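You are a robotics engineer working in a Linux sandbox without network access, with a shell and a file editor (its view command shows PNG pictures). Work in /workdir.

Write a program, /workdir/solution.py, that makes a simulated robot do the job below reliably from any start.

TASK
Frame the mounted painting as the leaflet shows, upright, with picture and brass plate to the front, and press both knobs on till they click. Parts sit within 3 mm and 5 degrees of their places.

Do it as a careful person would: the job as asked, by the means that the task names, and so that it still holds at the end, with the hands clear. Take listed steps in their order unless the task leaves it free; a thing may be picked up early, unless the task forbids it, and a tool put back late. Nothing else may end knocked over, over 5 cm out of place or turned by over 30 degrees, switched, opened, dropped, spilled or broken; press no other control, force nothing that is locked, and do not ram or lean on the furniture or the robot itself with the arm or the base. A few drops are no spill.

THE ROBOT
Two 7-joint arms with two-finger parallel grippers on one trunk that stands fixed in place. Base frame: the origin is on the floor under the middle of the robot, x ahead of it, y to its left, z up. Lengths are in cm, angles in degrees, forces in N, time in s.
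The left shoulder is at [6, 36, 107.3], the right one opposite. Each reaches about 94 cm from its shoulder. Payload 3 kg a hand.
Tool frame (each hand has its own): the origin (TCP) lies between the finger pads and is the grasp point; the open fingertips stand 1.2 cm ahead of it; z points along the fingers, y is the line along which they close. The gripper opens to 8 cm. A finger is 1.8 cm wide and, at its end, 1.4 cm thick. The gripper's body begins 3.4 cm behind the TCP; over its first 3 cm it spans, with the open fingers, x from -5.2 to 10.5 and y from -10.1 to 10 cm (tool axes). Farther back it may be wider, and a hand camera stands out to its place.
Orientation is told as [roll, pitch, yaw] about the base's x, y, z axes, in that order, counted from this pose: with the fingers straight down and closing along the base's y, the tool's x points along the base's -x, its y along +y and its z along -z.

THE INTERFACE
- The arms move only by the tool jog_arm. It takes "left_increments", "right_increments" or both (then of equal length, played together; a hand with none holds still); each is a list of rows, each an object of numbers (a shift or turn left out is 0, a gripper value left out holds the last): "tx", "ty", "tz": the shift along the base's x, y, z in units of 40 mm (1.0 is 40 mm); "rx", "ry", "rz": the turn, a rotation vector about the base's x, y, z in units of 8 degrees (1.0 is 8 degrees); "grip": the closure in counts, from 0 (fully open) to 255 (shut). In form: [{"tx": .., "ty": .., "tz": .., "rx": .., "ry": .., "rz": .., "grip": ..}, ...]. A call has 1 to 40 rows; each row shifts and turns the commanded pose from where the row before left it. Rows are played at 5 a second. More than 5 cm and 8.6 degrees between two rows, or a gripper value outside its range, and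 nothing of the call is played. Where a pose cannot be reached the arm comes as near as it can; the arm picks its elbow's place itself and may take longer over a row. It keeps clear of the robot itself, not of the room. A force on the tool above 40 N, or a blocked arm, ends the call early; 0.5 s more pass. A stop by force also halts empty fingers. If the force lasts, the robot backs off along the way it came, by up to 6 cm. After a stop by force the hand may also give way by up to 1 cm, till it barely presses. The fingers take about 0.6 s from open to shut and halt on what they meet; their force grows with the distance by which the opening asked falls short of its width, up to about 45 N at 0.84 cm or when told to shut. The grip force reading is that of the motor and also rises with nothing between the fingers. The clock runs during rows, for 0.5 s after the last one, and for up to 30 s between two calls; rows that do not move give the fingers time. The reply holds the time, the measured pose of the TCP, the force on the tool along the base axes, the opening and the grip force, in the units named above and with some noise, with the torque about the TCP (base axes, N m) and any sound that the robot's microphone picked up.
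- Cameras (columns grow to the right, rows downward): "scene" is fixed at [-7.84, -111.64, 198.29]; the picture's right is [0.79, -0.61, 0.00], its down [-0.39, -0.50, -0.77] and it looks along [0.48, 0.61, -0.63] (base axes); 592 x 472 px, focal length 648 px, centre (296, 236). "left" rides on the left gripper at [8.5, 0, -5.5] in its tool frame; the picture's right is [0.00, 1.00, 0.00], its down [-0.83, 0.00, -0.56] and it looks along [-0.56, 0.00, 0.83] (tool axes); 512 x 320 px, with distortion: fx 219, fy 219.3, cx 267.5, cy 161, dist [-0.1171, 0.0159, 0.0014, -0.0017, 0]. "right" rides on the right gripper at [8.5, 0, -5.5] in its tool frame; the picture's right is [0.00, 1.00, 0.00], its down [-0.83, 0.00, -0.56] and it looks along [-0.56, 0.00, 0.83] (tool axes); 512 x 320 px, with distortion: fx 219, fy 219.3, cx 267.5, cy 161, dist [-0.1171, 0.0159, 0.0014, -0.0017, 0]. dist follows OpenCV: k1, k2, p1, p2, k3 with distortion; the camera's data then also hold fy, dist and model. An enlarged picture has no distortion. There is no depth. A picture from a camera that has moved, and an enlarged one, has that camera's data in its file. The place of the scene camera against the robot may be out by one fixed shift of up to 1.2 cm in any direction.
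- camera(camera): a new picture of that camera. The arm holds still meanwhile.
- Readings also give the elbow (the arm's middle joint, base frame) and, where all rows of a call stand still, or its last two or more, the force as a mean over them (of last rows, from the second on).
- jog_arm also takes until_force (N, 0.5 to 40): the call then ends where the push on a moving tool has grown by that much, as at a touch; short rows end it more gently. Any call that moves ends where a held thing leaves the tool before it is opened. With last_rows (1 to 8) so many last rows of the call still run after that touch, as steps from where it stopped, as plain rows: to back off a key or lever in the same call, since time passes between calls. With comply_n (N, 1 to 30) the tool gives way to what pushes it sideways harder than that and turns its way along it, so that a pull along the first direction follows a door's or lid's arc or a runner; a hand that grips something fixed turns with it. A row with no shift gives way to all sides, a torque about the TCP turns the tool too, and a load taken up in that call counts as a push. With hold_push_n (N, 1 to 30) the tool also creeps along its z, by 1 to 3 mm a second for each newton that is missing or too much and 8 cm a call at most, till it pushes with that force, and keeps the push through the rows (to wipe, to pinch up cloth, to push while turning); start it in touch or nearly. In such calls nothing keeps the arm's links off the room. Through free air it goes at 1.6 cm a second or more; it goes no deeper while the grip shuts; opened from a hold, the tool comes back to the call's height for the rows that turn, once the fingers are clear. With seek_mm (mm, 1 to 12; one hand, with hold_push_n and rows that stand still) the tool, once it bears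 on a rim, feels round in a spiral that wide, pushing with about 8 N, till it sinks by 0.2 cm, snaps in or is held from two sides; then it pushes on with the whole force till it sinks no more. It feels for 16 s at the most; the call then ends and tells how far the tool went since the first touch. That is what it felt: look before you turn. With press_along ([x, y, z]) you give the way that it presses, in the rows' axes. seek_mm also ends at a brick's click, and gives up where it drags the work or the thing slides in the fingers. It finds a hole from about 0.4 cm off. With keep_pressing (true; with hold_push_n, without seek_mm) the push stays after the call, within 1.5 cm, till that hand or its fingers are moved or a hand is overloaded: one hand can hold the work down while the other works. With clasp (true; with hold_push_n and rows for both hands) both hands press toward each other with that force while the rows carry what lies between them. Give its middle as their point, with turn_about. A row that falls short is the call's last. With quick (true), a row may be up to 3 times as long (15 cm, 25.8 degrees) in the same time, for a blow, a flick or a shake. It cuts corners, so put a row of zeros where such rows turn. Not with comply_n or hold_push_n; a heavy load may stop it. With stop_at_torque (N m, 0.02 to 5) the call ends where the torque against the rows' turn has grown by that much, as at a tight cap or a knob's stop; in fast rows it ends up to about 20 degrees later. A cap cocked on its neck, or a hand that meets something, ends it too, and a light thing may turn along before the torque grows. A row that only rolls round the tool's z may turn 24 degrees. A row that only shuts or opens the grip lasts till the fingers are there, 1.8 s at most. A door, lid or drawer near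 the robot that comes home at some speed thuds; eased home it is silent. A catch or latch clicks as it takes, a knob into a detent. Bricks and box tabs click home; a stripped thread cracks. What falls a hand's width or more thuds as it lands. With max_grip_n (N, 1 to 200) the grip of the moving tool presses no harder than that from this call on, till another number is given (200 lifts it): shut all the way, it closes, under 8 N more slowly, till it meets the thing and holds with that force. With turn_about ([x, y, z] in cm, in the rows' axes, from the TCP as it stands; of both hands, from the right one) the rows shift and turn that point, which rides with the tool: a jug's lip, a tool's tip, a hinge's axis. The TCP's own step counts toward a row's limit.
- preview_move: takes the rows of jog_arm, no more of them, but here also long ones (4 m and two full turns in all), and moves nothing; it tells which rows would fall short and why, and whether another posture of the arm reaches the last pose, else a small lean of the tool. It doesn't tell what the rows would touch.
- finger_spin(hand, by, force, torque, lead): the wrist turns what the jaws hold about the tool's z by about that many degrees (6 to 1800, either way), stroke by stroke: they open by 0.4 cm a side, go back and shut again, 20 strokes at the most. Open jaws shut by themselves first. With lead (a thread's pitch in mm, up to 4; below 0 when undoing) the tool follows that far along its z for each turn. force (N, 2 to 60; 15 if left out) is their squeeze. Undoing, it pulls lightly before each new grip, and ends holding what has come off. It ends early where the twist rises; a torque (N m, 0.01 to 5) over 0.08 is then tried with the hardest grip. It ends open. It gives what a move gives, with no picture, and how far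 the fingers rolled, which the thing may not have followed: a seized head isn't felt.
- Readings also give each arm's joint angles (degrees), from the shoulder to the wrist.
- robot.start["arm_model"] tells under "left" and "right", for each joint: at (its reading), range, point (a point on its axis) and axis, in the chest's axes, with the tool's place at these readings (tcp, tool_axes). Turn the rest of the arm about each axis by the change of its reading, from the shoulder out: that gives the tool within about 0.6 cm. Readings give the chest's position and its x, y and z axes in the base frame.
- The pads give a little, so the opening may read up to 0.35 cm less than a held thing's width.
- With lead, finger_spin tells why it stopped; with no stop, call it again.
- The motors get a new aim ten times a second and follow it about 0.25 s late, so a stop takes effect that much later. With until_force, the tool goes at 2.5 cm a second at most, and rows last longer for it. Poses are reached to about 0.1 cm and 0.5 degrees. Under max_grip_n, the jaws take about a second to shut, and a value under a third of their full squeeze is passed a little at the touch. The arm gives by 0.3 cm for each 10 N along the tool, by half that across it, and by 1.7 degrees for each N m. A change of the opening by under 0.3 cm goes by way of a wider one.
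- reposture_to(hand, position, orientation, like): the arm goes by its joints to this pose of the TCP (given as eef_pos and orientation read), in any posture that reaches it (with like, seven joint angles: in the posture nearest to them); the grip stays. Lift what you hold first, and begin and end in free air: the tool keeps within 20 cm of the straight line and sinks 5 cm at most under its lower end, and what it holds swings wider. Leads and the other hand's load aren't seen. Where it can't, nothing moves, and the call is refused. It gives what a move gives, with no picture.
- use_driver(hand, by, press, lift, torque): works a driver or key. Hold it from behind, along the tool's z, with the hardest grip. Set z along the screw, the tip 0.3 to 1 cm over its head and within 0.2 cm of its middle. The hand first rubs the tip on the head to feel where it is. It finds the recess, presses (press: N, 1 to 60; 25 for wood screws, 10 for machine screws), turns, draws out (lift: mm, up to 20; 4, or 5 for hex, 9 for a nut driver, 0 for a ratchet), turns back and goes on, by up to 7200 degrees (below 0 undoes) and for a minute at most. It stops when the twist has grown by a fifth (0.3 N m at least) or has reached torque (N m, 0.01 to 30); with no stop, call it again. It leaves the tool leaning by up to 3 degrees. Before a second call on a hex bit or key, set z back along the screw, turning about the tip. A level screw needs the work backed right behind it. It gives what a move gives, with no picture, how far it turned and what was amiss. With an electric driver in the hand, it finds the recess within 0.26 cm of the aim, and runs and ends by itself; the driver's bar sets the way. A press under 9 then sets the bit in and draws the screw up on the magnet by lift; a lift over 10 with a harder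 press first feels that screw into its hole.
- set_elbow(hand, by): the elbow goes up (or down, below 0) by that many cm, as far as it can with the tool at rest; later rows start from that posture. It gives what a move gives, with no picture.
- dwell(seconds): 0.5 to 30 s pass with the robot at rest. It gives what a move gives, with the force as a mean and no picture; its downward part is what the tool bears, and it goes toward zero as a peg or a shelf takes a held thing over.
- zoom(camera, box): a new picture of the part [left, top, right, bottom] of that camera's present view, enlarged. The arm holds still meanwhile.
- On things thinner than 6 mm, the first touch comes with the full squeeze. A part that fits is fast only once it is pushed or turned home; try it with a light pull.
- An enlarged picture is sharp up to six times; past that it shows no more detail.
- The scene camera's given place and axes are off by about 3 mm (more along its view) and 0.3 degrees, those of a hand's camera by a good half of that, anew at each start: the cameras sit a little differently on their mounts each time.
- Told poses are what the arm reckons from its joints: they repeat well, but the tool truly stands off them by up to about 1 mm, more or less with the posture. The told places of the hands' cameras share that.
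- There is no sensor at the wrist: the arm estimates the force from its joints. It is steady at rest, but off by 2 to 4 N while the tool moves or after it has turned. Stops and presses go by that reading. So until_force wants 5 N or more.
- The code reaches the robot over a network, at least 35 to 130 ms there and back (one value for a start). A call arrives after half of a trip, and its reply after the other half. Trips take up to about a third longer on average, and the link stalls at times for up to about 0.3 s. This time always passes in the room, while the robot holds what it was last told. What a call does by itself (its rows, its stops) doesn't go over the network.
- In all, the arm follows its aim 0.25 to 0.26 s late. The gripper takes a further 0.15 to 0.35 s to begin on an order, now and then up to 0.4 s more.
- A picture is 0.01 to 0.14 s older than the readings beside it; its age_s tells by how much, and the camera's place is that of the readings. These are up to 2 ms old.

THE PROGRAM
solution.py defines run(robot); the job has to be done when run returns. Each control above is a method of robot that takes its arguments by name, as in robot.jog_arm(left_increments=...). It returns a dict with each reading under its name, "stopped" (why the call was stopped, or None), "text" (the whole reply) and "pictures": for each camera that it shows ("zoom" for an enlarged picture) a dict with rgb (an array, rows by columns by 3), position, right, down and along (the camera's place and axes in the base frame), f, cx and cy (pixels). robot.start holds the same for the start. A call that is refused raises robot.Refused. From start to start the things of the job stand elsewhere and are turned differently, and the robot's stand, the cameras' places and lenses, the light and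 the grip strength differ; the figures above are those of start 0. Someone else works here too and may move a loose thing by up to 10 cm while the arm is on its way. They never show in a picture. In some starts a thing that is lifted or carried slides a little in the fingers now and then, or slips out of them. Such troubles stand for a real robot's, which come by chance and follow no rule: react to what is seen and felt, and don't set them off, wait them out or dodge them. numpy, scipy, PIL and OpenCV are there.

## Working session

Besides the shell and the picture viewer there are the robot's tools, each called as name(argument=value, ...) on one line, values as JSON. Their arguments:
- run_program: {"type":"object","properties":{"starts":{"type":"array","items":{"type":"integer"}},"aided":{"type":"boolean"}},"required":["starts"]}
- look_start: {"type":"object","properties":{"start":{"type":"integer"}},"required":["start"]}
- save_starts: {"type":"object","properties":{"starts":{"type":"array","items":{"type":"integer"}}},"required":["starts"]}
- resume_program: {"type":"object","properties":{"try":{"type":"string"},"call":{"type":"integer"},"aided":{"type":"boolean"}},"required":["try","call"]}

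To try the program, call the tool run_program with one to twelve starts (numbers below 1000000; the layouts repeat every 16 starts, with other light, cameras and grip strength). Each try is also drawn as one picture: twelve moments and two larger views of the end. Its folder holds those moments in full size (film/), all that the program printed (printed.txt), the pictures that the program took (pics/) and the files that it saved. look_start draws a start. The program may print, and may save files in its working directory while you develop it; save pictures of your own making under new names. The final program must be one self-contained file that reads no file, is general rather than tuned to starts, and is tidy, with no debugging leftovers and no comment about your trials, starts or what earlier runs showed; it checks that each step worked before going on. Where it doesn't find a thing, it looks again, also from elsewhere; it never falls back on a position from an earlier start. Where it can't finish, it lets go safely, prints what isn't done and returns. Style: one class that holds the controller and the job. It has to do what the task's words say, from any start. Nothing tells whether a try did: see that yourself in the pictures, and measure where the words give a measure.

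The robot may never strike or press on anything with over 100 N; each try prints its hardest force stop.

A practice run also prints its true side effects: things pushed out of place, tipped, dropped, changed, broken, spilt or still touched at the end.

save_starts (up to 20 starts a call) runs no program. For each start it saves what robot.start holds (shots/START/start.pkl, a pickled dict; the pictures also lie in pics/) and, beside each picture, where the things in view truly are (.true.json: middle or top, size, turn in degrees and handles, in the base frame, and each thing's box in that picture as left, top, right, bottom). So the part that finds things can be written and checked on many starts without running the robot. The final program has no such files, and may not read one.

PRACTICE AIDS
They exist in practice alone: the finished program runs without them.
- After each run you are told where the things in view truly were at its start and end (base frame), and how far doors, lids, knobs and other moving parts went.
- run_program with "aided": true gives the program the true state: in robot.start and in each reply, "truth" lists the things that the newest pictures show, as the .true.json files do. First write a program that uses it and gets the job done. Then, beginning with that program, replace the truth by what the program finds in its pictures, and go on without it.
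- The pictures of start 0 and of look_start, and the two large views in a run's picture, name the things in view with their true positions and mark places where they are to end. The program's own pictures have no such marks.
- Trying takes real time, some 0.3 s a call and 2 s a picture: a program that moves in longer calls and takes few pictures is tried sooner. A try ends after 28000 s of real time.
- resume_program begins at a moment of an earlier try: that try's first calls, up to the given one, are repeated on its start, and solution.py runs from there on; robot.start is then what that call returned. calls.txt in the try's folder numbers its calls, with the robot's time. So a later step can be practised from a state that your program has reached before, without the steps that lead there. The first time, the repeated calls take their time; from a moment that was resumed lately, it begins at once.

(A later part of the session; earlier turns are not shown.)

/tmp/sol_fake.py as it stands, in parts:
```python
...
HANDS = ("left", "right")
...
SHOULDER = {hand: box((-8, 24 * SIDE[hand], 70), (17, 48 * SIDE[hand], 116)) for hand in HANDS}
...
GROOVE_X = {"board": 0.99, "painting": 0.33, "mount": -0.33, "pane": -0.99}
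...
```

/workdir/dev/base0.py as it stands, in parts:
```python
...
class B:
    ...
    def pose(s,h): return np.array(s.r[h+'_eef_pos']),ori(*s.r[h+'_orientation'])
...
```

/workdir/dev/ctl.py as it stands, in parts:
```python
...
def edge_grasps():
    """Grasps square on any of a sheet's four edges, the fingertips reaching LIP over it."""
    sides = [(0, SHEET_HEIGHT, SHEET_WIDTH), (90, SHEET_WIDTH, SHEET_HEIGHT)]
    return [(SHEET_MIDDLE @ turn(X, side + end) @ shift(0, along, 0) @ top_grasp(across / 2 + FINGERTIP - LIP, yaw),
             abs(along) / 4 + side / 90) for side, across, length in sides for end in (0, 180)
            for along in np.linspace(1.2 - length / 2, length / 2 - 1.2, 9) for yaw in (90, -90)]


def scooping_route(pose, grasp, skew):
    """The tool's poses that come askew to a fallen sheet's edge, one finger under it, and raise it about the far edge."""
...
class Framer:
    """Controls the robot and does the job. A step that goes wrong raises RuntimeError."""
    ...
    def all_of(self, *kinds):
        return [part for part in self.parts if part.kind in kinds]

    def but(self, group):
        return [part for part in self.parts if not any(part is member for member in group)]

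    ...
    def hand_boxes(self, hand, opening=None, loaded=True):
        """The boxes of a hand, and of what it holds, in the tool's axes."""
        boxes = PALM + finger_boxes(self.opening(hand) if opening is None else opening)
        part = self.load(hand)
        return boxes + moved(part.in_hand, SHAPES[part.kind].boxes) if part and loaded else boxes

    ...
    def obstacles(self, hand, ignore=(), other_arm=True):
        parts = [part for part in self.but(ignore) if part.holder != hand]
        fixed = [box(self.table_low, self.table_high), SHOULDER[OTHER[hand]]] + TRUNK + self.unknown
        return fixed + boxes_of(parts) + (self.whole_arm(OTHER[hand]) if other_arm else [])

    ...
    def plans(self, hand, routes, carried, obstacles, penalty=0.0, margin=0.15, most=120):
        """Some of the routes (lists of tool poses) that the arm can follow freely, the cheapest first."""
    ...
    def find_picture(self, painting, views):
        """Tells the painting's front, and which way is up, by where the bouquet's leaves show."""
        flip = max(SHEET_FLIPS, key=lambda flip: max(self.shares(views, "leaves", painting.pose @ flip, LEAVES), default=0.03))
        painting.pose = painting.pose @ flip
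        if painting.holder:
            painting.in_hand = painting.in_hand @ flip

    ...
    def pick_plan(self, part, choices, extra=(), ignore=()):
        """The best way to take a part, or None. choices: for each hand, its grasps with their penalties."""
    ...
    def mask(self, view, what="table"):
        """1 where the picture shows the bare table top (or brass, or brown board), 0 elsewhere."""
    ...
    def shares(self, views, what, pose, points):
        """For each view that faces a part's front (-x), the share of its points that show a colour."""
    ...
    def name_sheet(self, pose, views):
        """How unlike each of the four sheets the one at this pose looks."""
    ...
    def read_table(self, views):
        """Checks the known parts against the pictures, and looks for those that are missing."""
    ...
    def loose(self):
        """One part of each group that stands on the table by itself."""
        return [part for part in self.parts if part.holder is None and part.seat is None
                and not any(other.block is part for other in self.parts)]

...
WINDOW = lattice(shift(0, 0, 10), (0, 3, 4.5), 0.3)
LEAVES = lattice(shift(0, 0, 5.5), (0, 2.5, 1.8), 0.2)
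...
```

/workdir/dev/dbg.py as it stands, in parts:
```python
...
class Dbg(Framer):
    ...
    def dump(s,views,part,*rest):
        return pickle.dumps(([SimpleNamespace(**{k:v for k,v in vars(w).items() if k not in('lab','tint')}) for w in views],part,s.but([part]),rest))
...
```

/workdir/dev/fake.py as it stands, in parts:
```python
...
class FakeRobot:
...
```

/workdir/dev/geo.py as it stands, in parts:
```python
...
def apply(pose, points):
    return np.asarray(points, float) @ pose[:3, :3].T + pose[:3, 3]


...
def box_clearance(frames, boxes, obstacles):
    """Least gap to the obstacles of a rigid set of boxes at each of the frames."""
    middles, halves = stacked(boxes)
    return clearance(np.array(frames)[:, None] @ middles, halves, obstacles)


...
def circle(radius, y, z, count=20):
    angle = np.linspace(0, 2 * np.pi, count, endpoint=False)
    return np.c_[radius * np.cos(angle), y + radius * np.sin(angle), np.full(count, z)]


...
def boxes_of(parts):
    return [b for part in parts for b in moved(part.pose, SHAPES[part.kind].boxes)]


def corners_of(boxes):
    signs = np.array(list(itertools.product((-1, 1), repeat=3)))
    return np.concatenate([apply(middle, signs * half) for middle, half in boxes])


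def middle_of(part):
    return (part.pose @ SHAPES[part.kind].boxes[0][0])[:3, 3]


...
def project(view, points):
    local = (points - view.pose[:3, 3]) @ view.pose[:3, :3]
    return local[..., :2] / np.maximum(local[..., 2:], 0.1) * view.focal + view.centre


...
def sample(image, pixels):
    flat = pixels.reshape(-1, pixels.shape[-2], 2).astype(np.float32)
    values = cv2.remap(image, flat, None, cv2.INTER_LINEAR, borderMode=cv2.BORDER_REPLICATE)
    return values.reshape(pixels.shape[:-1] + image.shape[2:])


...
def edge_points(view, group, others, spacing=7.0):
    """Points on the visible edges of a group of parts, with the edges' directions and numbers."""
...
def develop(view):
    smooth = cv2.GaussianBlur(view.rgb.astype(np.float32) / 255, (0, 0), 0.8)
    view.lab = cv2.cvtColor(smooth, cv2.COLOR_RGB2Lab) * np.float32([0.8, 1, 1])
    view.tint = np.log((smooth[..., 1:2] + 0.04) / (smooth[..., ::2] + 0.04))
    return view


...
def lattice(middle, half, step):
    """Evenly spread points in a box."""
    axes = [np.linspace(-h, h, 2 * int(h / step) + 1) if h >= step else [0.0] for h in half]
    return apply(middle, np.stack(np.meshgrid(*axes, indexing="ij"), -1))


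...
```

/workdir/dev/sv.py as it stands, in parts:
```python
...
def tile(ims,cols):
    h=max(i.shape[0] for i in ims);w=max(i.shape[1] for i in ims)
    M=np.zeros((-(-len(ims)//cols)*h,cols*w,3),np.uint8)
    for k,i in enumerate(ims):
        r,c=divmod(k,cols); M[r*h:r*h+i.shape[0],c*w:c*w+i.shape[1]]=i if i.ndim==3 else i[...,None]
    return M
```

```bash
cd /workdir/dev; for f in k18.py k19.py k9.py mkres.py mf.py dbg.py fake.py all.sh; do echo "=== $f"; cat $f | cut -c1-220; done; ls ../ | head -80
```

```text
=== k18.py
from mf import *
def load(run,k,n):
    f=Framer(FakeRobot(int(k)%16))
    views,parts,tint=pickle.load(open(f'/workdir/runs/{run}_start{k}/survey_{n}.pkl','rb'))
    for v in views: develop(v)
    f.parts,f.table_tint=parts,tint
    return f,views
def rect(v,z=75.1,x=(50,104),y=(-30,44),s=7):
    P=lattice(shift(np.mean(x),np.mean(y),z),((x[1]-x[0])/2,(y[1]-y[0])/2,0),1/s)[::-1,::-1,0]
    px=project(v,P); return sample(v.rgb,px)[...,::-1]*in_picture(v,px)[...,None]
if __name__=='__main__':
    ims=[]
    for c in (('037',113,498),('037',120,478),('034',99,407),('021',64,430)):
        f,views=load(*c)
        ims+=[cv2.resize(v.rgb[...,::-1],(560,350)) for v in (views[0],views[1],views[2])]
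    cv2.imwrite('/tmp/a.png',tile(ims,3))
=== k19.py
from k18 import *
ims=[]
for c,kind in ((('037',113,498),'pane'),(('037',120,478),'mount'),(('034',99,407),'painting'),(('021',64,430),'mount')):
    f,views=load(*c); f.table_low[:2]=(53.5,-85)
    ps=f.parts
    for seed in range(3):
        f.parts=list(ps); f.random=np.random.default_rng(seed); t=time.process_time()
        f.find_fallen(kind,views); p=f.parts[-1]
        print(c,p.kind,middle_of(p),p.pose[:3,0],round(time.process_time()-t,1))
    for w in views[:3]:
        im=w.rgb[:,:,::-1].copy()
        for u in project(w,edge_points(w,[p],f.but([p]),6.)[0]): cv2.circle(im,(int(u[0]*8),int(u[1]*8)),8,(255,0,255),-1,cv2.LINE_AA,3)
        ims.append(cv2.resize(im,(480,300)))
cv2.imwrite('/tmp/a.png',tile(ims,3))
=== k9.py
from mf import *
run,k,n=sys.argv[1:4]
f=Framer(FakeRobot(int(k)%16))
views,parts,tint=pickle.load(open(f'/workdir/runs/{run}_start{k}/survey_{n}.pkl','rb'))
for v in views: develop(v)
f.parts,f.table_tint=parts,tint
t=time.process_time(); ol=f.locate
def loc(p,*a):
    q=ol(p,*a); print('  locate',p.kind,a[3:],round(q,2),middle_of(p),round(time.process_time()-t)); return q
f.locate=loc
om=f.match
def m(p,v,*a):
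    q=om(p,v,*a)
    if a in((0,0),(0.75,4.5)) or p.kind=='block': print('     match',p.kind,a,middle_of(p),round(q,2),'misfit',round(f.misfit(f.group_of(p),v),2))
    return q
f.match=m
f.read_table(views)
print(len(f.parts),f.table_tint,f.table_low,f.table_high)
ims=[];ms=[]
for w in views:
    im=w.rgb[:,:,::-1].copy()
    for p in f.parts:
        for u in project(w,edge_points(w,[p],f.but([p]),6.)[0]): cv2.circle(im,(int(u[0]*8),int(u[1]*8)),5,(255,0,255),-1,cv2.LINE_AA,3)
    ims.append(im); ms.append(np.uint8(f.mask(w)*255))
cv2.imwrite('/tmp/a.png',tile(ims,3)); cv2.imwrite('/tmp/b.png',tile(ms,3))
plan,cov=f.map_table(views); cv2.imwrite('/tmp/c.png',cv2.resize(np.uint8(cov[::-1,::-1]*255),None,fx=2,fy=2))
=== mkres.py
import sys,base64,zlib,os
run,k,tag=sys.argv[1:4]
b=base64.b64encode(zlib.compress(open(f'/workdir/runs/{run}_start{k}/state_{tag}.pkl','rb').read())).decode()
open('res.py','w').write(f'''
import base64,zlib
_old=Dbg.__init__
def _init(s,robot):
    s.robot,s.reading=robot,robot.start
    s.__dict__.update(pickle.loads(zlib.decompress(base64.b64decode("{b}")))); s.ntr=0
Dbg.__init__=_init
Dbg.calibrate=lambda s,h:None
''')
os.system('sh build.sh dbg.py res.py')
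=== mf.py
from sv import *
import __main__
def state(run,k,tag):
    f=Framer(FakeRobot(k%16)); f.__dict__.update(pickle.load(open(f'/workdir/runs/{run}_start{k}/state_{tag}.pkl','rb'))); return f
def meas(run,k,n):
    views,bodies,others,cs,o=pickle.load(open(glob.glob(f'/workdir/runs/{run}_start{k}/m{n:04d}_*.pkl')[-1],'rb'))
    for v in views: develop(v)
    return views,bodies,others,cs,o
if __name__=='__main__':
    f=state('012',8,124); views,bodies,others,cs,o=meas('012',8,127)
    f.parts=others+bodies[0][0]; v=views[0]
    m=f.mask(v); print(f.table_tint, np.median(v.tint[m>0.5],0))
    cv2.imwrite('/tmp/a.png',np.hstack([v.rgb[...,::-1],np.uint8(np.dstack([m]*3)*255)]))
def part_pkl(run,k,n):
    views,part,others,rest=pickle.load(open(sorted(glob.glob(f'/workdir/runs/{run}_start{k}/m{n:04d}_*_[rb]e*.pkl'))[-1],'rb'))
    for v in views: develop(v)
    tag=max(int(x.split('_')[-1][:-4]) for x in glob.glob(f'/workdir/runs/{run}_start{k}/state_*.pkl'))
    f=state(run,k,tag); f.parts=others+[part]
    return f,views,part,rest
=== dbg.py


import pickle, time, traceback, warnings
warnings.filterwarnings('ignore')
np.set_printoptions(precision=2, suppress=True, linewidth=200)
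TN={'frame plinth':'plinth','grooved post':'post','clear pane':'pane','window mount':'mount','mounted painting':'painting','backing board':'board','top rail':'rail','brass knob':'knob','slotted block':'block','framing le
LOG=[]
class Dbg(Framer):
    n=0; nm=0; truth=None; quiet=False
    def log(s,*a):
        LOG.append(f"[{s.n} {s.reading['time']:.0f}s] "+' '.join(map(str,a))+'\n'); open('log.txt','a').write(LOG[-1])
    def send(s,control,**a):
        try: r=Framer.send(s,control,**a)
        except s.robot.Refused as e:
            s.log('REFUSED',control,e); raise
        s.n+=1
        ex=[l for l in r['text'].split('\n') if not l.startswith(('left_','right_','time','chest','left joints','right joints','stops so far'))]
        if control in('jog_arm','reposture_to','dwell'):
            h=a.get('hand') or ('left' if 'left_increments' in a else 'right')
            if ex or 'until_force' in a or 'hold_push_n' in a: s.log('   ',control[:3],h,{k:v for k,v in a.items() if k in('until_force','hold_push_n')},r[h+'_eef_pos'],'F',r[h+'_force'],'w',r[h+'_grip_width'],[e[:110] f
            if 'other arm' in r['text']:
                A=s.whole_arm(h); B=s.whole_arm(OTHER[h]); G=np.array([[box_clearance([np.eye(4)],[x],[y])[0] for y in B] for x in A])
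                s.log('NOTE arms',round(G.min(),1),[int(x) for x in np.unravel_index(G.argmin(),G.shape)],s.angles(h),s.angles(OTHER[h]),ex)
            if 'passed its limit' in r['text'] or 'thud' in r['text']: s.log('NOTE',ex)
            if control=='reposture_to' and np.abs(s.angles(h)-a['like']).max()>12: s.log('POSTURE off',s.angles(h),np.array(a['like']))
        if control=='zoom' and 'truth' in r:
            s.truth=s.truth or {}
            for t in r['truth']: s.truth[(TN.get(t['name']),)+tuple(t['centre'])]=(s.n,t)
            s.last_truth=r['truth']
        return r
    def measure(s,views,bodies,camera_slack=0.0,**o):
        if s.quiet: return Framer.measure(s,views,bodies,camera_slack,**o)
        pre=pickle.dumps(([SimpleNamespace(**{k:v for k,v in vars(w).items() if k not in('lab','tint')}) for w in views],bodies,s.but([p for b in bodies for p in b[0]]),camera_slack,o))
        old=[b[0][0].pose for b in bodies]; vp=[w.pose for w in views]
        res=Framer.measure(s,views,bodies,camera_slack,**o); s.nm+=1
        name=f'm{s.n:04d}_{s.nm:03d}_{bodies[0][0][0].kind}'.replace(' ','')
        open(name+'.pkl','wb').write(pre)
        allp=s.parts; ims=[]
        for w in views:
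            im=w.rgb[:,:,::-1].copy()
            for k,b in enumerate(bodies):
                P,_,_=edge_points(w,b[0],s.but(b[0]),12.)
                for u in project(w,P): cv2.circle(im,(int(u[0]*8),int(u[1]*8)),6,[(255,0,255),(255,255,0),(0,255,255),(255,0,0)][k%4],-1,cv2.LINE_AA,3)
            ims.append(im)
        cv2.imwrite(name+'.jpg',np.hstack(ims) if len(ims)<4 else np.vstack([np.hstack((ims+[ims[0]*0]*2)[i:i+3]) for i in range(0,len(ims),3)]),[1,92])
        s.log('  fit',name,[(b[0][0].kind,round(float(m[0]),2),m[1],np.r_[difference(o_,b[0][0].pose)]) for b,m,o_ in zip(bodies[:3],res,old)],[np.r_[difference(a,w.pose)] for a,w in zip(vp,views)][:1] if np.max(camera_s
        return res
    def take_hold(s,hand,part):
        Framer.take_hold(s,hand,part); g=inverse(part.in_hand)
        s.log('hold',hand,part.kind,'at',g[:3,3],'z',g[:3,2],'w',s.opening(hand),'tool',s.tool(hand)[:3,3],'q',s.angles(hand).round())
    def settle(s,hand,goal,tip,**k):
        n=s.n; Framer.settle(s,hand,goal,tip,**k)
        s.log('  settled',s.n-n,'miss',apply(s.tool(hand),tip)-apply(goal,tip),difference(goal,s.tool(hand))[1])
    def try_entry(s,part,seat,aside):
        r=Framer.try_entry(s,part,seat,aside); P=inverse(s.plinth.pose@shift(seat[:3,3]))@part.pose
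        s.log('TAP',part.kind,part.holder,aside,'in' if r else 'OUT','depth',round(s.depth(part,seat),2),'foot',apply(P,[0,0,-TENON*(part.kind=='post')])[:2],difference(s.plinth.pose@seat,part.pose)[1]); return r
    def calibrate(s,h):
        a=s.mount[h]; Framer.calibrate(s,h); s.log('CAL',h,np.r_[difference(np.eye(4),inverse(a)@s.mount[h])])
    def examine(s,k):
        a=k.pose; s.hush(Framer.examine,k); s.log('examined',k.kind,middle_of(k),'turned',round(distance(a,k.pose)[1]),'up',round(k.pose[2,2],1),getattr(s,'qs',[])[-6:]); s.qs=[]
    def match(s,*a):
        q=Framer.match(s,*a); s.qs=getattr(s,'qs',[])[-8:]+[round(float(q),2)]; return q
    def wedged(s,v,*a):
        r=Framer.wedged(s,v,*a)
        if r: s.log('NOTE wedged')
        return r
    def save(s,tag):
        pickle.dump({k:v for k,v in vars(s).items() if k not in('robot','reading')},open(f'state_{tag}.pkl','wb')); s.log('STATE',tag,'cpu',round(time.process_time()))
    def install(s,part):
        s.save(f'{s.n}'); s.log('=== install',part.kind); Framer.install(s,part)
    def park(s,part,*k):
        s.log('=== park',part.kind,middle_of(part)); Framer.park(s,part,*k); s.log('parked',middle_of(part))
    def ribbing(s,*a):
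        r=Framer.ribbing(s,*a); s.log('  ribbing',r); return r
    def slide_aside(s,p,k):
        s.log('=== slide',p.kind,middle_of(p)); Framer.slide_aside(s,p,k); s.log('slid',middle_of(p),yaw_of(p.pose))
    def grip(s,p,plan):
        if plan: s.log('  grip',p.kind,plan.hand,plan.approach[1:],plan.approach[0][:3,3],round(plan.cost,1))
        return Framer.grip(s,p,plan)
    def report(s,e):
        s.log('TROUBLE',e,[x.name for x in traceback.extract_tb(e.__traceback__) if x.name not in('run','work','attempt')][-5:]); s.ntr=getattr(s,'ntr',0)+1
        s.save(f'{s.n}')
        if s.ntr>=MAXT : raise SystemError('stop')
    def read_table(s,views):
        pickle.dump(([SimpleNamespace(**{k:v for k,v in vars(w).items() if k not in('lab','tint')}) for w in views],s.parts,s.table_tint),open(f'survey_{s.n}.pkl','wb'))
        s.quiet=True; Framer.read_table(s,views); s.quiet=False
        s.log('SURVEY',len(s.parts),[(p.kind,middle_of(p).round(1).tolist()) for p in s.loose()])
    def hush(s,f,*a,**k):
        q,s.quiet=s.quiet,True
        try: return f(s,*a,**k)
        finally: s.quiet=q
    def draw(s,views,part,tag):
        s.nm+=1; name=f'm{s.n:04d}_{s.nm:03d}_{part.kind}_{tag}'; ims=[]
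        for w in views:
            im=w.rgb[:,:,::-1].copy()
            for u in project(w,edge_points(w,[part],s.but([part]),12.)[0]): cv2.circle(im,(int(u[0]*8),int(u[1]*8)),6,(255,0,255),-1,cv2.LINE_AA,3)
            ims.append(im)
        cv2.imwrite(name+'.jpg',np.hstack(ims),[1,92]); return name
    def dump(s,views,part,*rest):
        return pickle.dumps(([SimpleNamespace(**{k:v for k,v in vars(w).items() if k not in('lab','tint')}) for w in views],part,s.but([part]),rest))
    def refind(s,part,views,*a):
        pre=s.dump(views,part,*a); old=part.pose
        try: s.hush(Framer.refind,part,views,*a)
        finally:
            name=s.draw(views,part,'refind'); open(name+'.pkl','wb').write(pre); new=part.pose
            q=s.hush(Framer.match,part,views,0,0); move_group(s.group_of(part),new@inverse(part.pose))
            s.log('  ',name,round(q,2),np.r_[difference(old,new)],'up',round(new[2,2],1))
    def best_fit(s,part,views,motions,frame,slack,*a):
        pre=s.dump(views,part,frame,slack); old=part.pose
        q=s.hush(Framer.best_fit,part,views,motions,frame,slack,*a)
        name=s.draw(views,part,'best'); open(name+'.pkl','wb').write(pre)
        d=difference(inverse(frame)@old,inverse(frame)@part.pose)
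        s.log('  ',name,round(q,2),np.r_[d],'NOTE slid' if part.holder and distance(old,part.pose)[0]>0.7 else '')
        return q
    def still_there(s,part,hand):
        group,before=s.group_of(part),part.pose; views=[s.photo(hand, corners_of(boxes_of(group)), 1.5)]
        share,count=s.hush(Framer.measure,views,[s.body(part)])[0]; d=difference(before,part.pose)
        s.log('  ',s.draw(views,part,'still'),round(share,2),count,np.r_[d]); move_group(group, before @ inverse(part.pose))
        return share > 0.45 or count < 15
    def work_free(s,p):
        s.log('NOTE work_free',p.kind,middle_of(p)); r=Framer.work_free(s,p); s.log('freed',r,middle_of(p)); return r
    def look_over(s):
        s.log('=== look over'); Framer.look_over(s)
    def shares(s,v,what,*a):
        r=Framer.shares(s,v,what,*a)
        if not s.undone(): s.log('  shares',what,r)
        return r
    def press(s,p):
        s.log('NOTE press',p.kind); Framer.press(s,p)
    def check_seat(s,part,hand):
        r=Framer.check_seat(s,part,hand); s.log('seat',part.kind,np.array(r)); return r
MAXT=14
def run(robot):
    d=Dbg(robot)
    try: d.run()
    except SystemError: pass
    except Exception: d.log(traceback.format_exc())
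    open('log.txt','w').write(''.join(LOG)); print(''.join(l[:160]+'\n'*(len(l)>160) for l in LOG if 'TROUBLE' in l or 'Traceback' in l or 'NOTE' in l),'undone',d.undone(),d.faults)
=== fake.py
import sys,pickle,json,time,traceback,importlib.util,warnings
warnings.filterwarnings('ignore')
import numpy as np
np.set_printoptions(precision=2, suppress=True, linewidth=200)
src=open('/workdir/dev/geo.py').read()+open('/workdir/dev/ctl.py').read()
import os
if not os.path.exists('/tmp/sol_fake.py') or open('/tmp/sol_fake.py').read()!=src: open('/tmp/sol_fake.py','w').write(src)
sys.path.insert(0,'/tmp')
from sol_fake import *
import sol_fake as S
TN={'frame plinth':'plinth','grooved post':'post','clear pane':'pane','window mount':'mount','mounted painting':'painting','backing board':'board','top rail':'rail','brass knob':'knob','slotted block':'block','framing le
def truth(k):
    T={}
    for c in('scene','left','right'):
        d=json.load(open(f'/workdir/shots/{k}/pics/000_{c}.true.json'))
        for t in (d if isinstance(d,list) else d['things']):
            T[(TN.get(t['name']),)+tuple(t['centre'])]=t
    return T
def part_of(kind,c,yaw):
    P=placed(*c,yaw+90)
    P=P@{'plinth':shift(0,0,1.2),'post':turn(Y,90)@turn(Z,180)@shift(0,0,-9.2),'rail':shift(0,0,-.7),'knob':shift(0,0,-1.1),'block':shift(0,0,-1.3),'leaflet':shift(-7,0,-13.3)@turn(Y,25)}.get(kind,shift(0,0,-8.9))
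    return new_part(kind,P)
class Refused(Exception): pass
class FakeRobot:
    Refused=Refused
    def __init__(s,k):
        s.start=pickle.load(open(f'/workdir/shots/{k}/start.pkl','rb'))
        s.chain={h:arm_chain(s.start,h) for h in HANDS}
        s.q={h:np.array(s.start[h+'_joint angles']) for h in HANDS}; s.w={h:8.0 for h in HANDS}; s.n=0; s.next_width=0
    def tool(s,h): return forward(s.chain[h],s.q[h])[0,6]@s.chain[h].tool
    def reply(s,stopped=None):
        s.n+=1
        r={'stopped':stopped,'text':'','time':s.n}
        for h in HANDS:
            T=s.tool(h); r[h+'_eef_pos']=T[:3,3].tolist(); r[h+'_orientation']=Rotation.from_matrix((T@inverse(DOWN))[:3,:3]).as_euler('xyz',degrees=True).tolist()
            r[h+'_joint angles']=s.q[h].tolist(); r[h+'_grip_width']=s.w[h]; r[h+'_force']=[0,0,0]; r[h+'_ft_torque']=[0,0,0]
        return r
    def reposture_to(s,hand,position,orientation,like):
        s.q[hand]=np.array(like); return s.reply()
    def dwell(s,seconds): return s.reply()
    def jog_arm(s,**a):
        for h in HANDS:
            if h+'_increments' not in a: continue
            T=s.tool(h); rows=a[h+'_increments']
            for i,r in enumerate(rows):
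                p=T[:3,3]+4*np.array([r.get(k,0) for k in('tx','ty','tz')])
                T=turn(np.array([r.get(k,0) for k in('rx','ry','rz')]),8)@T; T[:3,3]=p
                if 'grip' in r: s.w[h]=max(8*(1-r['grip']/255),s.next_width if r['grip']==255 else 0)
                if i%3==2 or i==len(rows)-1:
                    q,ok=solve_postures(s.chain[h],T[None],[s.q[h]],6,0.0); s.q[h]=q[0]
            if distance(s.tool(h),T)[0]>0.5: print('   !! jog short',h,distance(s.tool(h),T),s.q[h])
        return s.reply('touch' if a.get('until_force')==6 and len(rows)==8 else None)
class FakeFramer(Framer):
    def photo(s,*a,**k): s.pics=getattr(s,'pics',0)+1; return None
    def measure(s,views,bodies,*a,**k): return [(1.0,100)]*len(bodies)
    def refind(s,*a,**k): pass
    def still_there(s,*a): return True
    def calibrate(s,*a): pass
    def clutter(s,*a): return []
    def shares(s,*a): return [1]
    def check_seat(s,p,h): s.clicked=True; return 1.0,0.0
    def find_grooves(s,p,h):
        if not hasattr(p,'fl'): p.fl=1; p.pose,p.in_hand=p.pose@turn(Z,180),p.in_hand@turn(Z,180)
    def inspect_load(s,*a,**k): return True
    def best_fit(s,*a,**k): return 1.0
    def close_on(s,hand,part,grasp):
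        s.robot.next_width=grasp_width(part.kind,grasp); return Framer.close_on(s,hand,part,grasp)
    def take_hold(s,hand,part):
        Framer.take_hold(s,hand,part); g=inverse(part.in_hand)
        if s.verbose: print('  hold',hand,part.kind,'at',g[:3,3],'z',g[:3,2],'tool',s.tool(hand)[:3,3],s.tool(hand)[:3,2],'q',s.angles(hand).round(),'cpu',round(time.process_time(),1))
    def slide_aside(s,p,k):
        a=p.pose; Framer.slide_aside(s,p,k); s.notes.append(f'slide {p.kind} {difference(a,p.pose)[0][:2].round()} {difference(a,p.pose)[1][2]:.0f}')
    def match(s,p,*a): return 1-distance(p.pose,s.was)[1]
    def examine(s,p): s.was=p.pose; Framer.examine(s,p); p.pose=s.was
    def park(s,p,*k):
        Framer.park(s,p,*k); s.notes.append(f'park {p.kind} {middle_of(p)[:2].round()}')
    def pick(s,p,plan):
        Framer.pick(s,p,plan)
        if any(plan.approach[1:]): s.notes.append(f'{p.kind} {plan.hand[0]} {plan.approach[1:]} y{plan.approach[0][1,3]:.0f} c{plan.cost:.1f}')
    def report(s,e): raise e
    def travel(s,hand,goal):
        s.track=[]; s.rrt=False; t=time.process_time(); Framer.travel(s,hand,goal); p=s.load(hand)
        if p and s.track:
            T=np.array(s.track); top=T[T[:,2].argmax()]; who=traceback.extract_stack()[-2].name
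            h=T[:,2]-75; r=(h/20+((2+0.4*h)/np.maximum(s.brink(T),1))**2).mean(); s.risk[who[:4]]=round(s.risk.get(who[:4],0)+r*(p.kind not in GROOVE_X),1)
            s.carries.append(f'{p.kind[:4]}/{who[:4]} z{top[2]-75:.0f} x{T[T[:,2]>top[2]-6,0].min()-54.3:.0f}'+f' n{len(T)//12}'+(' RRT' if s.rrt else '')+(f' t{time.process_time()-t:.1f}' if time.process_time()-t>1.5 el
    def low_path(s,*a):
        r=Framer.low_path(s,*a); s.rrt=not r; return r
    def swing(s,hand,a,b):
        p=s.load(hand)
        if p: s.track+=list((forward(s.chain[hand],np.linspace(a,b,12))[:,6]@s.chain[hand].tool@p.in_hand@SHAPES[p.kind].boxes[0][0])[:,:3,3])
        return Framer.swing(s,hand,a,b)
    def survey(s):
        if s.parts: return
        s.parts=pickle.load(open(f'/workdir/dev/lay{s.k}.pkl','rb')); s.table_low[:2]=54.3,-76.5
        for p in s.parts: p.home=p.examined=False
def make(k,verbose=True):
    f=FakeFramer(FakeRobot(k)); f.k=k; f.notes=[]; f.carries=[]; f.risk={}; f.verbose=verbose; return f
if __name__=='__main__':
    for k in map(int,sys.argv[1:]):
        f=make(k,len(sys.argv)<4); t=time.process_time()
        try: f.run(); print(k,'OK',f.robot.n,'calls',f.pics,'pics',round(time.process_time()-t),'s','; '.join(f.notes),'\n    ',{k:float(v) for k,v in f.risk.items()},', '.join(c for c in f.carries if c[:4] in('rail','po
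        except RuntimeError as e: print(k,'FAIL',e,[x.name for x in traceback.extract_tb(e.__traceback__)][2:],round(time.process_time()-t),'s','; '.join(f.notes))
=== all.sh
export OMP_NUM_THREADS=1 OPENBLAS_NUM_THREADS=1; cd /workdir/dev; python3 -c "import fake"
(python3 fake.py 0 1 2 3 4 5 6 7 > /tmp/f0.txt 2>&1 &  python3 fake.py 8 9 10 11 12 13 14 15 > /tmp/f1.txt 2>&1; wait); cat /tmp/f0.txt /tmp/f1.txt | grep -v "is framed"
__pycache__
dev
mont.py
pics
runs
shots
solution.py
start0
```

```bash
cd /workdir/dev; export OMP_NUM_THREADS=1 OPENBLAS_NUM_THREADS=1
cat > k18.py <<'EOF'
from mf import *
def fix(parts):
    for p in parts:
        for q in (p,p.block):
            if q is not None and not hasattr(q,'fell'): q.fell=False
    return parts
def load(run,k,n):
    f=Framer(FakeRobot(int(k)%16))
    views,parts,tint=pickle.load(open(f'/workdir/runs/{run}_start{k}/survey_{n}.pkl','rb'))
    for v in views: develop(v)
    f.parts,f.table_tint=fix(parts),tint
    return f,views
CASES=((('037',113,498),'pane'),(('037',120,478),'mount'),(('034',99,407),'painting'),(('021',64,430),'mount'))
EOF
cat > k19.py <<'EOF'
from k18 import *
ims=[]; out={}
for c,kind in CASES:
    f,views=load(*c); f.table_low[:2]=(53.5,-85); f.facing={k:X for k in GROOVE_X}
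    t=time.process_time(); f.read_table(views)
    print(c,len(f.parts),[(p.kind,middle_of(p).round(1).tolist()) for p in f.loose()],round(time.process_time()-t,1))
    p=(f.all_of(kind) or [f.plinth])[0]; print('   ',p.kind,p.fell,p.pose[:3,0],f.name_sheet(p.pose,views))
    out[c]=f.parts
    for w in views[:3]:
        im=w.rgb[:,:,::-1].copy()
        for u in project(w,edge_points(w,[p],f.but([p]),6.)[0]): cv2.circle(im,(int(u[0]*8),int(u[1]*8)),8,(255,0,255),-1,cv2.LINE_AA,3)
        ims.append(cv2.resize(im,(480,300)))
pickle.dump(out,open('/tmp/fallen.pkl','wb'))
cv2.imwrite('/tmp/a.png',tile(ims,3))
EOF
cat sv.py | head -20; python3 k19.py
```

```text
from fake import *
import glob
def load(k):
    f=glob.glob(f'/workdir/runs/01[01]_start{k+16}/survey_*.pkl')[0]
    views,T=pickle.load(open(f,'rb'))
    for v in views: develop(v)
    return views,T
def relab(v):
    v.lab=cv2.cvtColor(cv2.GaussianBlur(v.rgb.astype(np.float32)/255,(0,0),0.8),cv2.COLOR_RGB2Lab)*np.float32([0.8,1,1])
def tile(ims,cols):
    h=max(i.shape[0] for i in ims);w=max(i.shape[1] for i in ims)
    M=np.zeros((-(-len(ims)//cols)*h,cols*w,3),np.uint8)
    for k,i in enumerate(ims):
        r,c=divmod(k,cols); M[r*h:r*h+i.shape[0],c*w:c*w+i.shape[1]]=i if i.ndim==3 else i[...,None]
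    return M
('037', 113, 498) 15 [('leaflet', [108.4, -8.5, 88.2]), ('plinth', [64.5, -6.4, 76.1]), ('block', [76.6, -55.1, 76.3]), ('block', [71.9, 16.8, 76.1]), ('block', [86.4, 10.1, 76.3]), ('block', [90.8, -26.2, 76.3]), ('rail', [64.1, -50.3, 75.7]), ('knob', [68.0, -66.3, 76.1]), ('knob', [70.1, -32.3, 76.1]), ('pane', [75.1, 8.4, 77.4])] 8.2
    pane True [-0.18  0.12 -0.98] {'board': np.float64(3.0), 'painting': np.float64(2.0), 'mount': 1, 'pane': 0}
('037', 120, 478) 15 [('leaflet', [101.5, -25.3, 88.2]), ('plinth', [64.5, -6.4, 76.1]), ('block', [66.3, 22.0, 76.3]), ('block', [84.4, 8.7, 76.3]), ('block', [82.4, -43.2, 76.3]), ('pane', [71.4, -47.1, 84.7]), ('rail', [75.9, -60.1, 75.7]), ('knob', [60.0, -26.1, 76.1]), ('knob', [67.9, -65.2, 76.0]), ('mount', [82.6, 13.7, 76.5])] 7.6
    mount True [-0.01 -0.25 -0.97] {'board': np.float64(1.9262480385601521), 'painting': np.float64(1.0460637085139752), 'mount': np.float64(0.013844126462936424), 'pane': np.float64(1.0138441264629363)}
('034', 99, 407) 15 [('leaflet', [102.7, -16.9, 88.2]), ('plinth', [65.5, -6.5, 76.1]), ('block', [87.9, 5.9, 76.3]), ('block', [84.6, -45.3, 76.3]), ('pane', [68.8, -49.0, 84.7]), ('mount', [69.5, 14.8, 84.6]), ('rail', [60.0, -30.1, 75.7]), ('knob', [78.0, -58.4, 76.1]), ('knob', [72.0, -62.4, 76.1]), ('painting', [77.5, -5.7, 76.4])] 7.9
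    painting True [-0.14  0.01 -0.99] {'board': np.float64(1.0438088614493608), 'painting': np.float64(0.34027583785355087), 'mount': np.float64(0.8079576503485442), 'pane': np.float64(1.8079576503485442)}
('021', 64, 430) 15 [('leaflet', [105.9, -19.3, 88.2]), ('plinth', [64.0, -6.0, 76.0]), ('block', [74.8, 18.5, 76.2]), ('block', [84.4, -40.5, 76.3]), ('pane', [68.8, -47.9, 84.5]), ('rail', [60.1, -36.1, 75.7]), ('knob', [64.1, -60.2, 76.1]), ('knob', [62.1, 14.1, 76.1]), ('mount', [65.9, -1.4, 85.9]), ('block', [85.9, 10.1, 76.3])] 14.3
    mount True [-1.    0.08 -0.05] {'board': np.float64(0.784085594303906), 'painting': np.float64(0.2479872854426503), 'mount': np.float64(0.9839635601267218), 'pane': np.float64(1.9839635601267218)}
```

View /tmp/a.png

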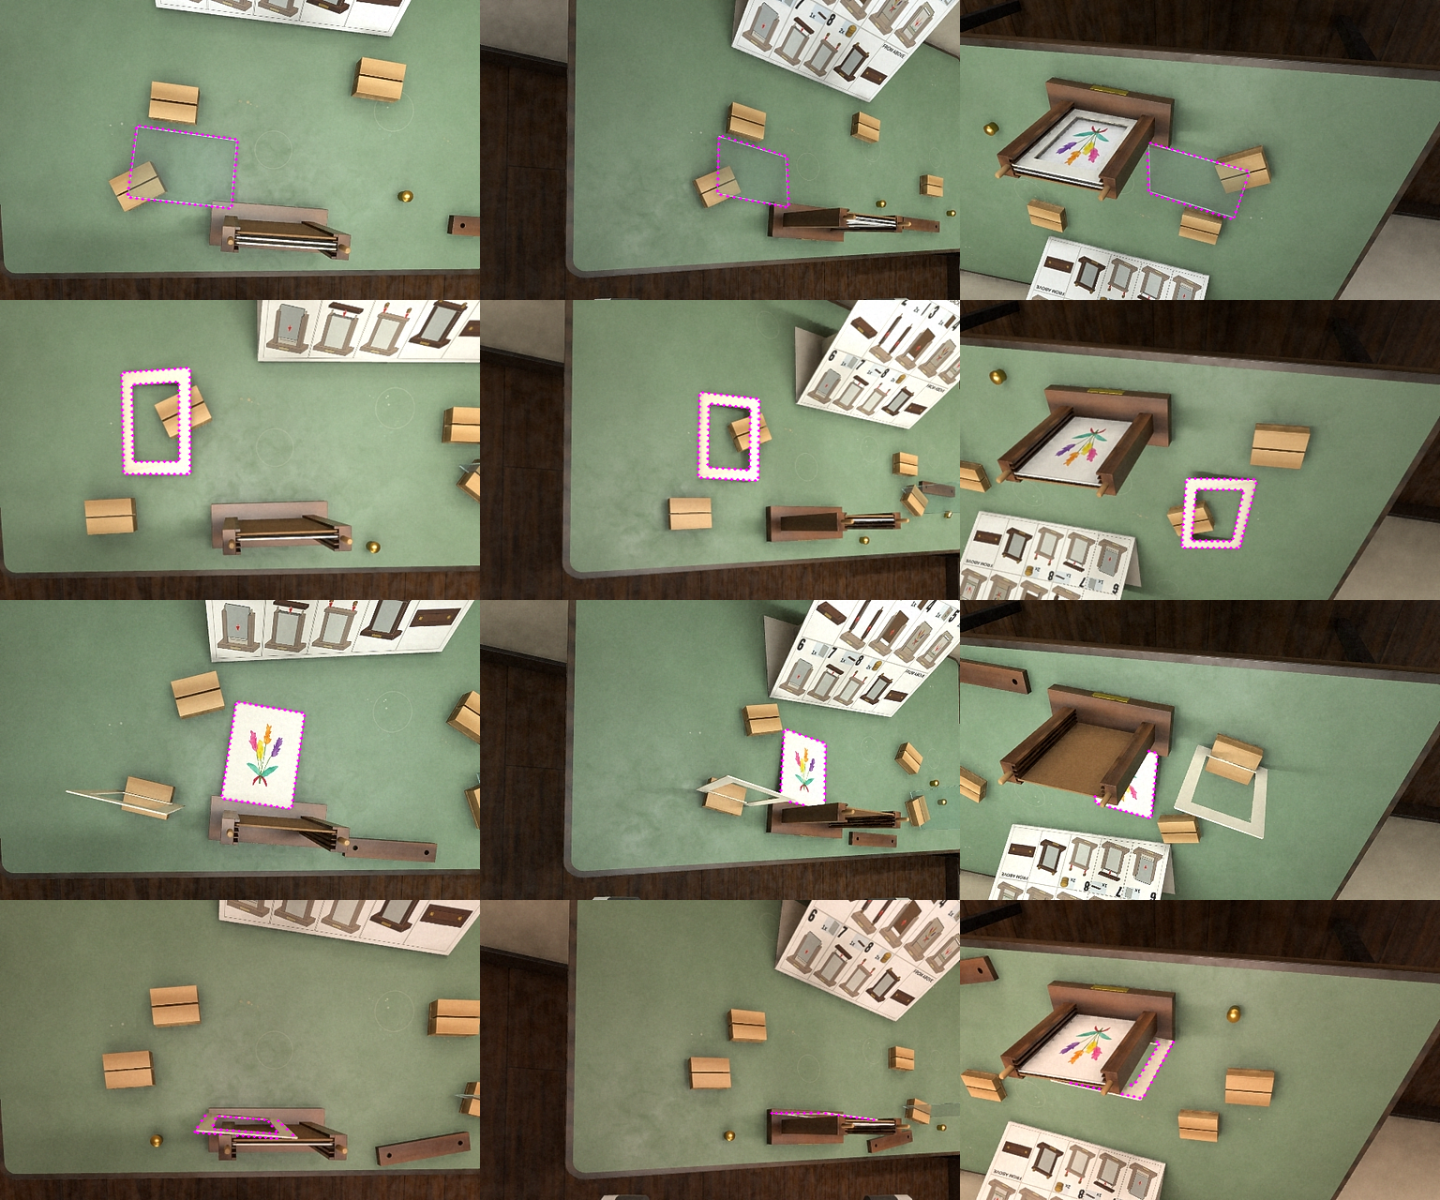

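```bash
cd /workdir/dev; export OMP_NUM_THREADS=1 OPENBLAS_NUM_THREADS=1
cat > k20.py <<'EOF'
from k18 import *
out=pickle.load(open('/tmp/fallen.pkl','rb'))
c,kind=CASES[2]
f,views=load(*c); f.parts=out[c]; p=f.all_of(kind)[0]
for fl in SHEET_FLIPS: print(f.shares(views,'leaves',p.pose@fl,LEAVES), f.shares(views,'paint',p.pose@fl,WINDOW))
f.find_picture(p,views); print(p.pose)
P=apply(p.pose,lattice(SHEET_MIDDLE,(0,6.3,8.9),0.05)[0]).transpose(1,0,2)[::-1,::-1]
ims=[]
for v in views[:5]:
    px=project(v,P); ims+=[sample(v.rgb,px)[...,::-1],np.uint8(sample(f.mask(v,'leaves'),px)*255)]
cv2.imwrite('/tmp/a.png',tile(ims,5))
for c,kind in CASES:
    f,views=load(*c); f.parts=out[c]; p=f.all_of(kind)[0]; f.table_low[:2]=(53.5,-85)
    print(c,'corners z',corners_of(boxes_of([p]))[:4,2]-75)
    for h in HANDS:
        t=time.process_time(); plan=f.pick_plan(p,{h:edge_grasps()})
        print('  ',h,plan and (round(plan.cost,1),plan.approach[1:],plan.approach[0][:3,3],plan.route[-3][:3,3],plan.route[-3][:3,2],plan.route[1][:3,3],plan.route[1][:3,2]),round(time.process_time()-t,1))
EOF
python3 k20.py
```

```text
[0.23999999463558197, 0.22315789759159088, 0.0, 0.0, 0.23789474368095398, 0.18526315689086914] [0.2227342575788498, 0.17204301059246063, 0.035330262035131454, 0.09984639286994934, 0.20122887194156647, 0.07987711578607559]
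[0.0, 0.0, 0.0, 0.0, 0.0, 0.0] [0.22427035868167877, 0.17972350120544434, 0.0276497695595026, 0.08602150529623032, 0.2135176658630371, 0.08448540419340134]
[] []
[] []
[[-0.14  0.15  0.98 68.83]
 [ 0.01  0.99 -0.15 -4.4 ]
 [-0.99 -0.01 -0.14 77.62]
 [ 0.    0.    0.    1.  ]]
('037', 113, 498) corners z [0.39 2.14 2.83 4.59]
   left (np.float64(5.2), (0, 50), array([ 0.  ,  5.45, 12.75]), array([70.13, 12.7 , 79.25]), array([ 0.49,  0.03, -0.87]), array([75.99, 11.27, 86.83]), array([ 0.49,  0.03, -0.87])) 0.2
   right None 0.1
('037', 120, 478) corners z [3.22 3.19 0.06 0.04]
   left None 0.1
   right None 0.1
('034', 99, 407) corners z [2.8  0.31 2.64 0.16]
   left None 0.1
   right None 0.2
('021', 64, 430) corners z [ 2.03 19.8   2.03 19.81]
   left (np.float64(0.9), (0, 0), array([ 0.  ,  2.58, 16.9 ]), array([65.32, -3.95, 93.9 ]), array([ 0.05, -0.  , -1.  ]), array([65.32, -3.95, 93.9 ]), array([ 0.05, -0.  , -1.  ])) 0.2
   right (np.float64(1.9), (0, 0), array([ 0.  ,  1.29, 16.9 ]), array([65.42, -2.67, 93.9 ]), array([ 0.05, -0.  , -1.  ]), array([65.42, -2.67, 93.9 ]), array([ 0.05, -0.  , -1.  ])) 0.1
```

View /tmp/a.png

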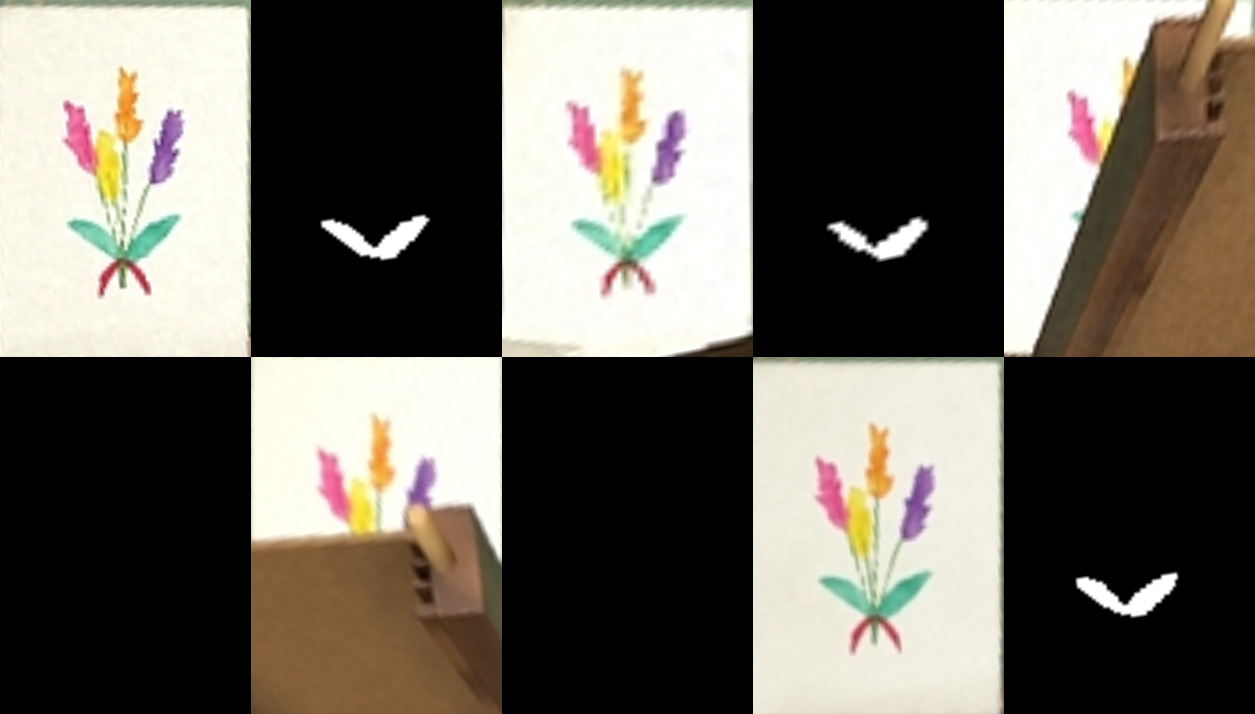

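```bash
cd /workdir/dev; export OMP_NUM_THREADS=1 OPENBLAS_NUM_THREADS=1
cat > k21.py <<'EOF'
from k18 import *
out=pickle.load(open('/tmp/fallen.pkl','rb'))
c,kind=CASES[1]
f,views=load(*c); f.parts=out[c]; p=f.all_of(kind)[0]; f.table_low[:2]=(53.5,-85)
for g,pen in edge_grasps():
    T=p.pose@g
    if T[2,3]>77.5 and T[2,1]>0:
        row=[]
        for skew in (35,43,50,56,62):
            R=sum(scooping_route(p.pose,g,skew),[])
            B=f.hand_boxes('left',3.0); O=f.obstacles('left',[p],False)
            G=np.array([[box_clearance(R,[b],[o]).min() for o in O] for b in B])
            i,j=np.unravel_index(G.argmin(),G.shape)
            ok=[bool(f.plans(h,[R[::-1]],B,[O[1]] if h=='left' else [SHOULDER['left']],margin=-5)) for h in HANDS]
            row.append(f'{G.min():.1f}(b{i},o{j}){ok[0]:d}{ok[1]:d}')
        print(T[:3,3],T[:3,2],row)
print([q.kind for q in f.parts])
EOF
python3 k21.py
```

```text
[90.54  8.51 77.8 ] [-1.    0.02  0.  ] ['-4.3(b0,o0)00', '-3.0(b0,o0)00', '-1.7(b0,o0)00', '-0.5(b0,o0)00', '0.7(b0,o0)00']
[74.56 10.06 77.5 ] [ 1.   -0.02 -0.  ] ['-4.5(b0,o0)11', '-3.2(b0,o0)10', '-2.0(b0,o0)10', '-0.8(b0,o0)10', '0.4(b0,o0)10']
[74.54  8.81 77.82] [ 1.   -0.02 -0.  ] ['-4.2(b0,o0)11', '-2.9(b0,o0)10', '-1.6(b0,o0)10', '-0.5(b0,o0)10', '0.7(b0,o0)10']
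[74.84  8.52 77.9 ] [ 0.02  0.97 -0.25] ['-2.6(b2,o15)01', '-2.6(b2,o15)01', '-1.5(b2,o15)10', '-0.0(b2,o15)10', '1.5(b2,o15)10']
[76.76  8.48 77.89] [ 0.02  0.97 -0.25] ['-1.3(b0,o0)01', '-0.7(b2,o15)00', '-0.7(b2,o15)00', '-0.0(b2,o15)10', '1.5(b2,o15)10']
[78.68  8.44 77.89] [ 0.02  0.97 -0.25] ['-1.3(b0,o0)00', '0.2(b0,o0)00', '0.7(b6,o9)00', '0.6(b6,o9)00', '0.4(b6,o9)10']
[80.61  8.41 77.89] [ 0.02  0.97 -0.25] ['-1.3(b0,o0)00', '0.0(b8,o9)00', '0.1(b8,o9)00', '0.2(b8,o9)00', '0.1(b6,o9)00']
[82.53  8.37 77.88] [ 0.02  0.97 -0.25] ['-1.8(b8,o9)00', '-1.7(b8,o9)00', '-1.6(b8,o9)00', '-1.3(b8,o9)00', '-0.9(b8,o9)00']
[84.46  8.34 77.88] [ 0.02  0.97 -0.25] ['-2.3(b8,o9)00', '-2.0(b8,o9)00', '-1.6(b8,o9)00', '-1.3(b8,o9)00', '-0.9(b8,o9)00']
[86.38  8.3  77.88] [ 0.02  0.97 -0.25] ['-2.3(b8,o9)00', '-2.0(b8,o9)00', '-1.6(b8,o9)00', '-1.3(b8,o9)00', '-0.9(b8,o9)00']
[88.31  8.27 77.88] [ 0.02  0.97 -0.25] ['-1.5(b8,o9)00', '-1.5(b8,o9)00', '-1.5(b8,o9)00', '-1.2(b8,o9)00', '-0.9(b8,o9)00']
[90.23  8.23 77.87] [ 0.02  0.97 -0.25] ['-1.3(b0,o0)00', '0.2(b0,o0)00', '0.5(b8,o9)00', '0.5(b8,o9)00', '0.5(b8,o9)00']
['leaflet', 'plinth', 'block', 'block', 'block', 'block', 'pane', 'rail', 'knob', 'knob', 'post', 'post', 'board', 'painting', 'mount']
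```

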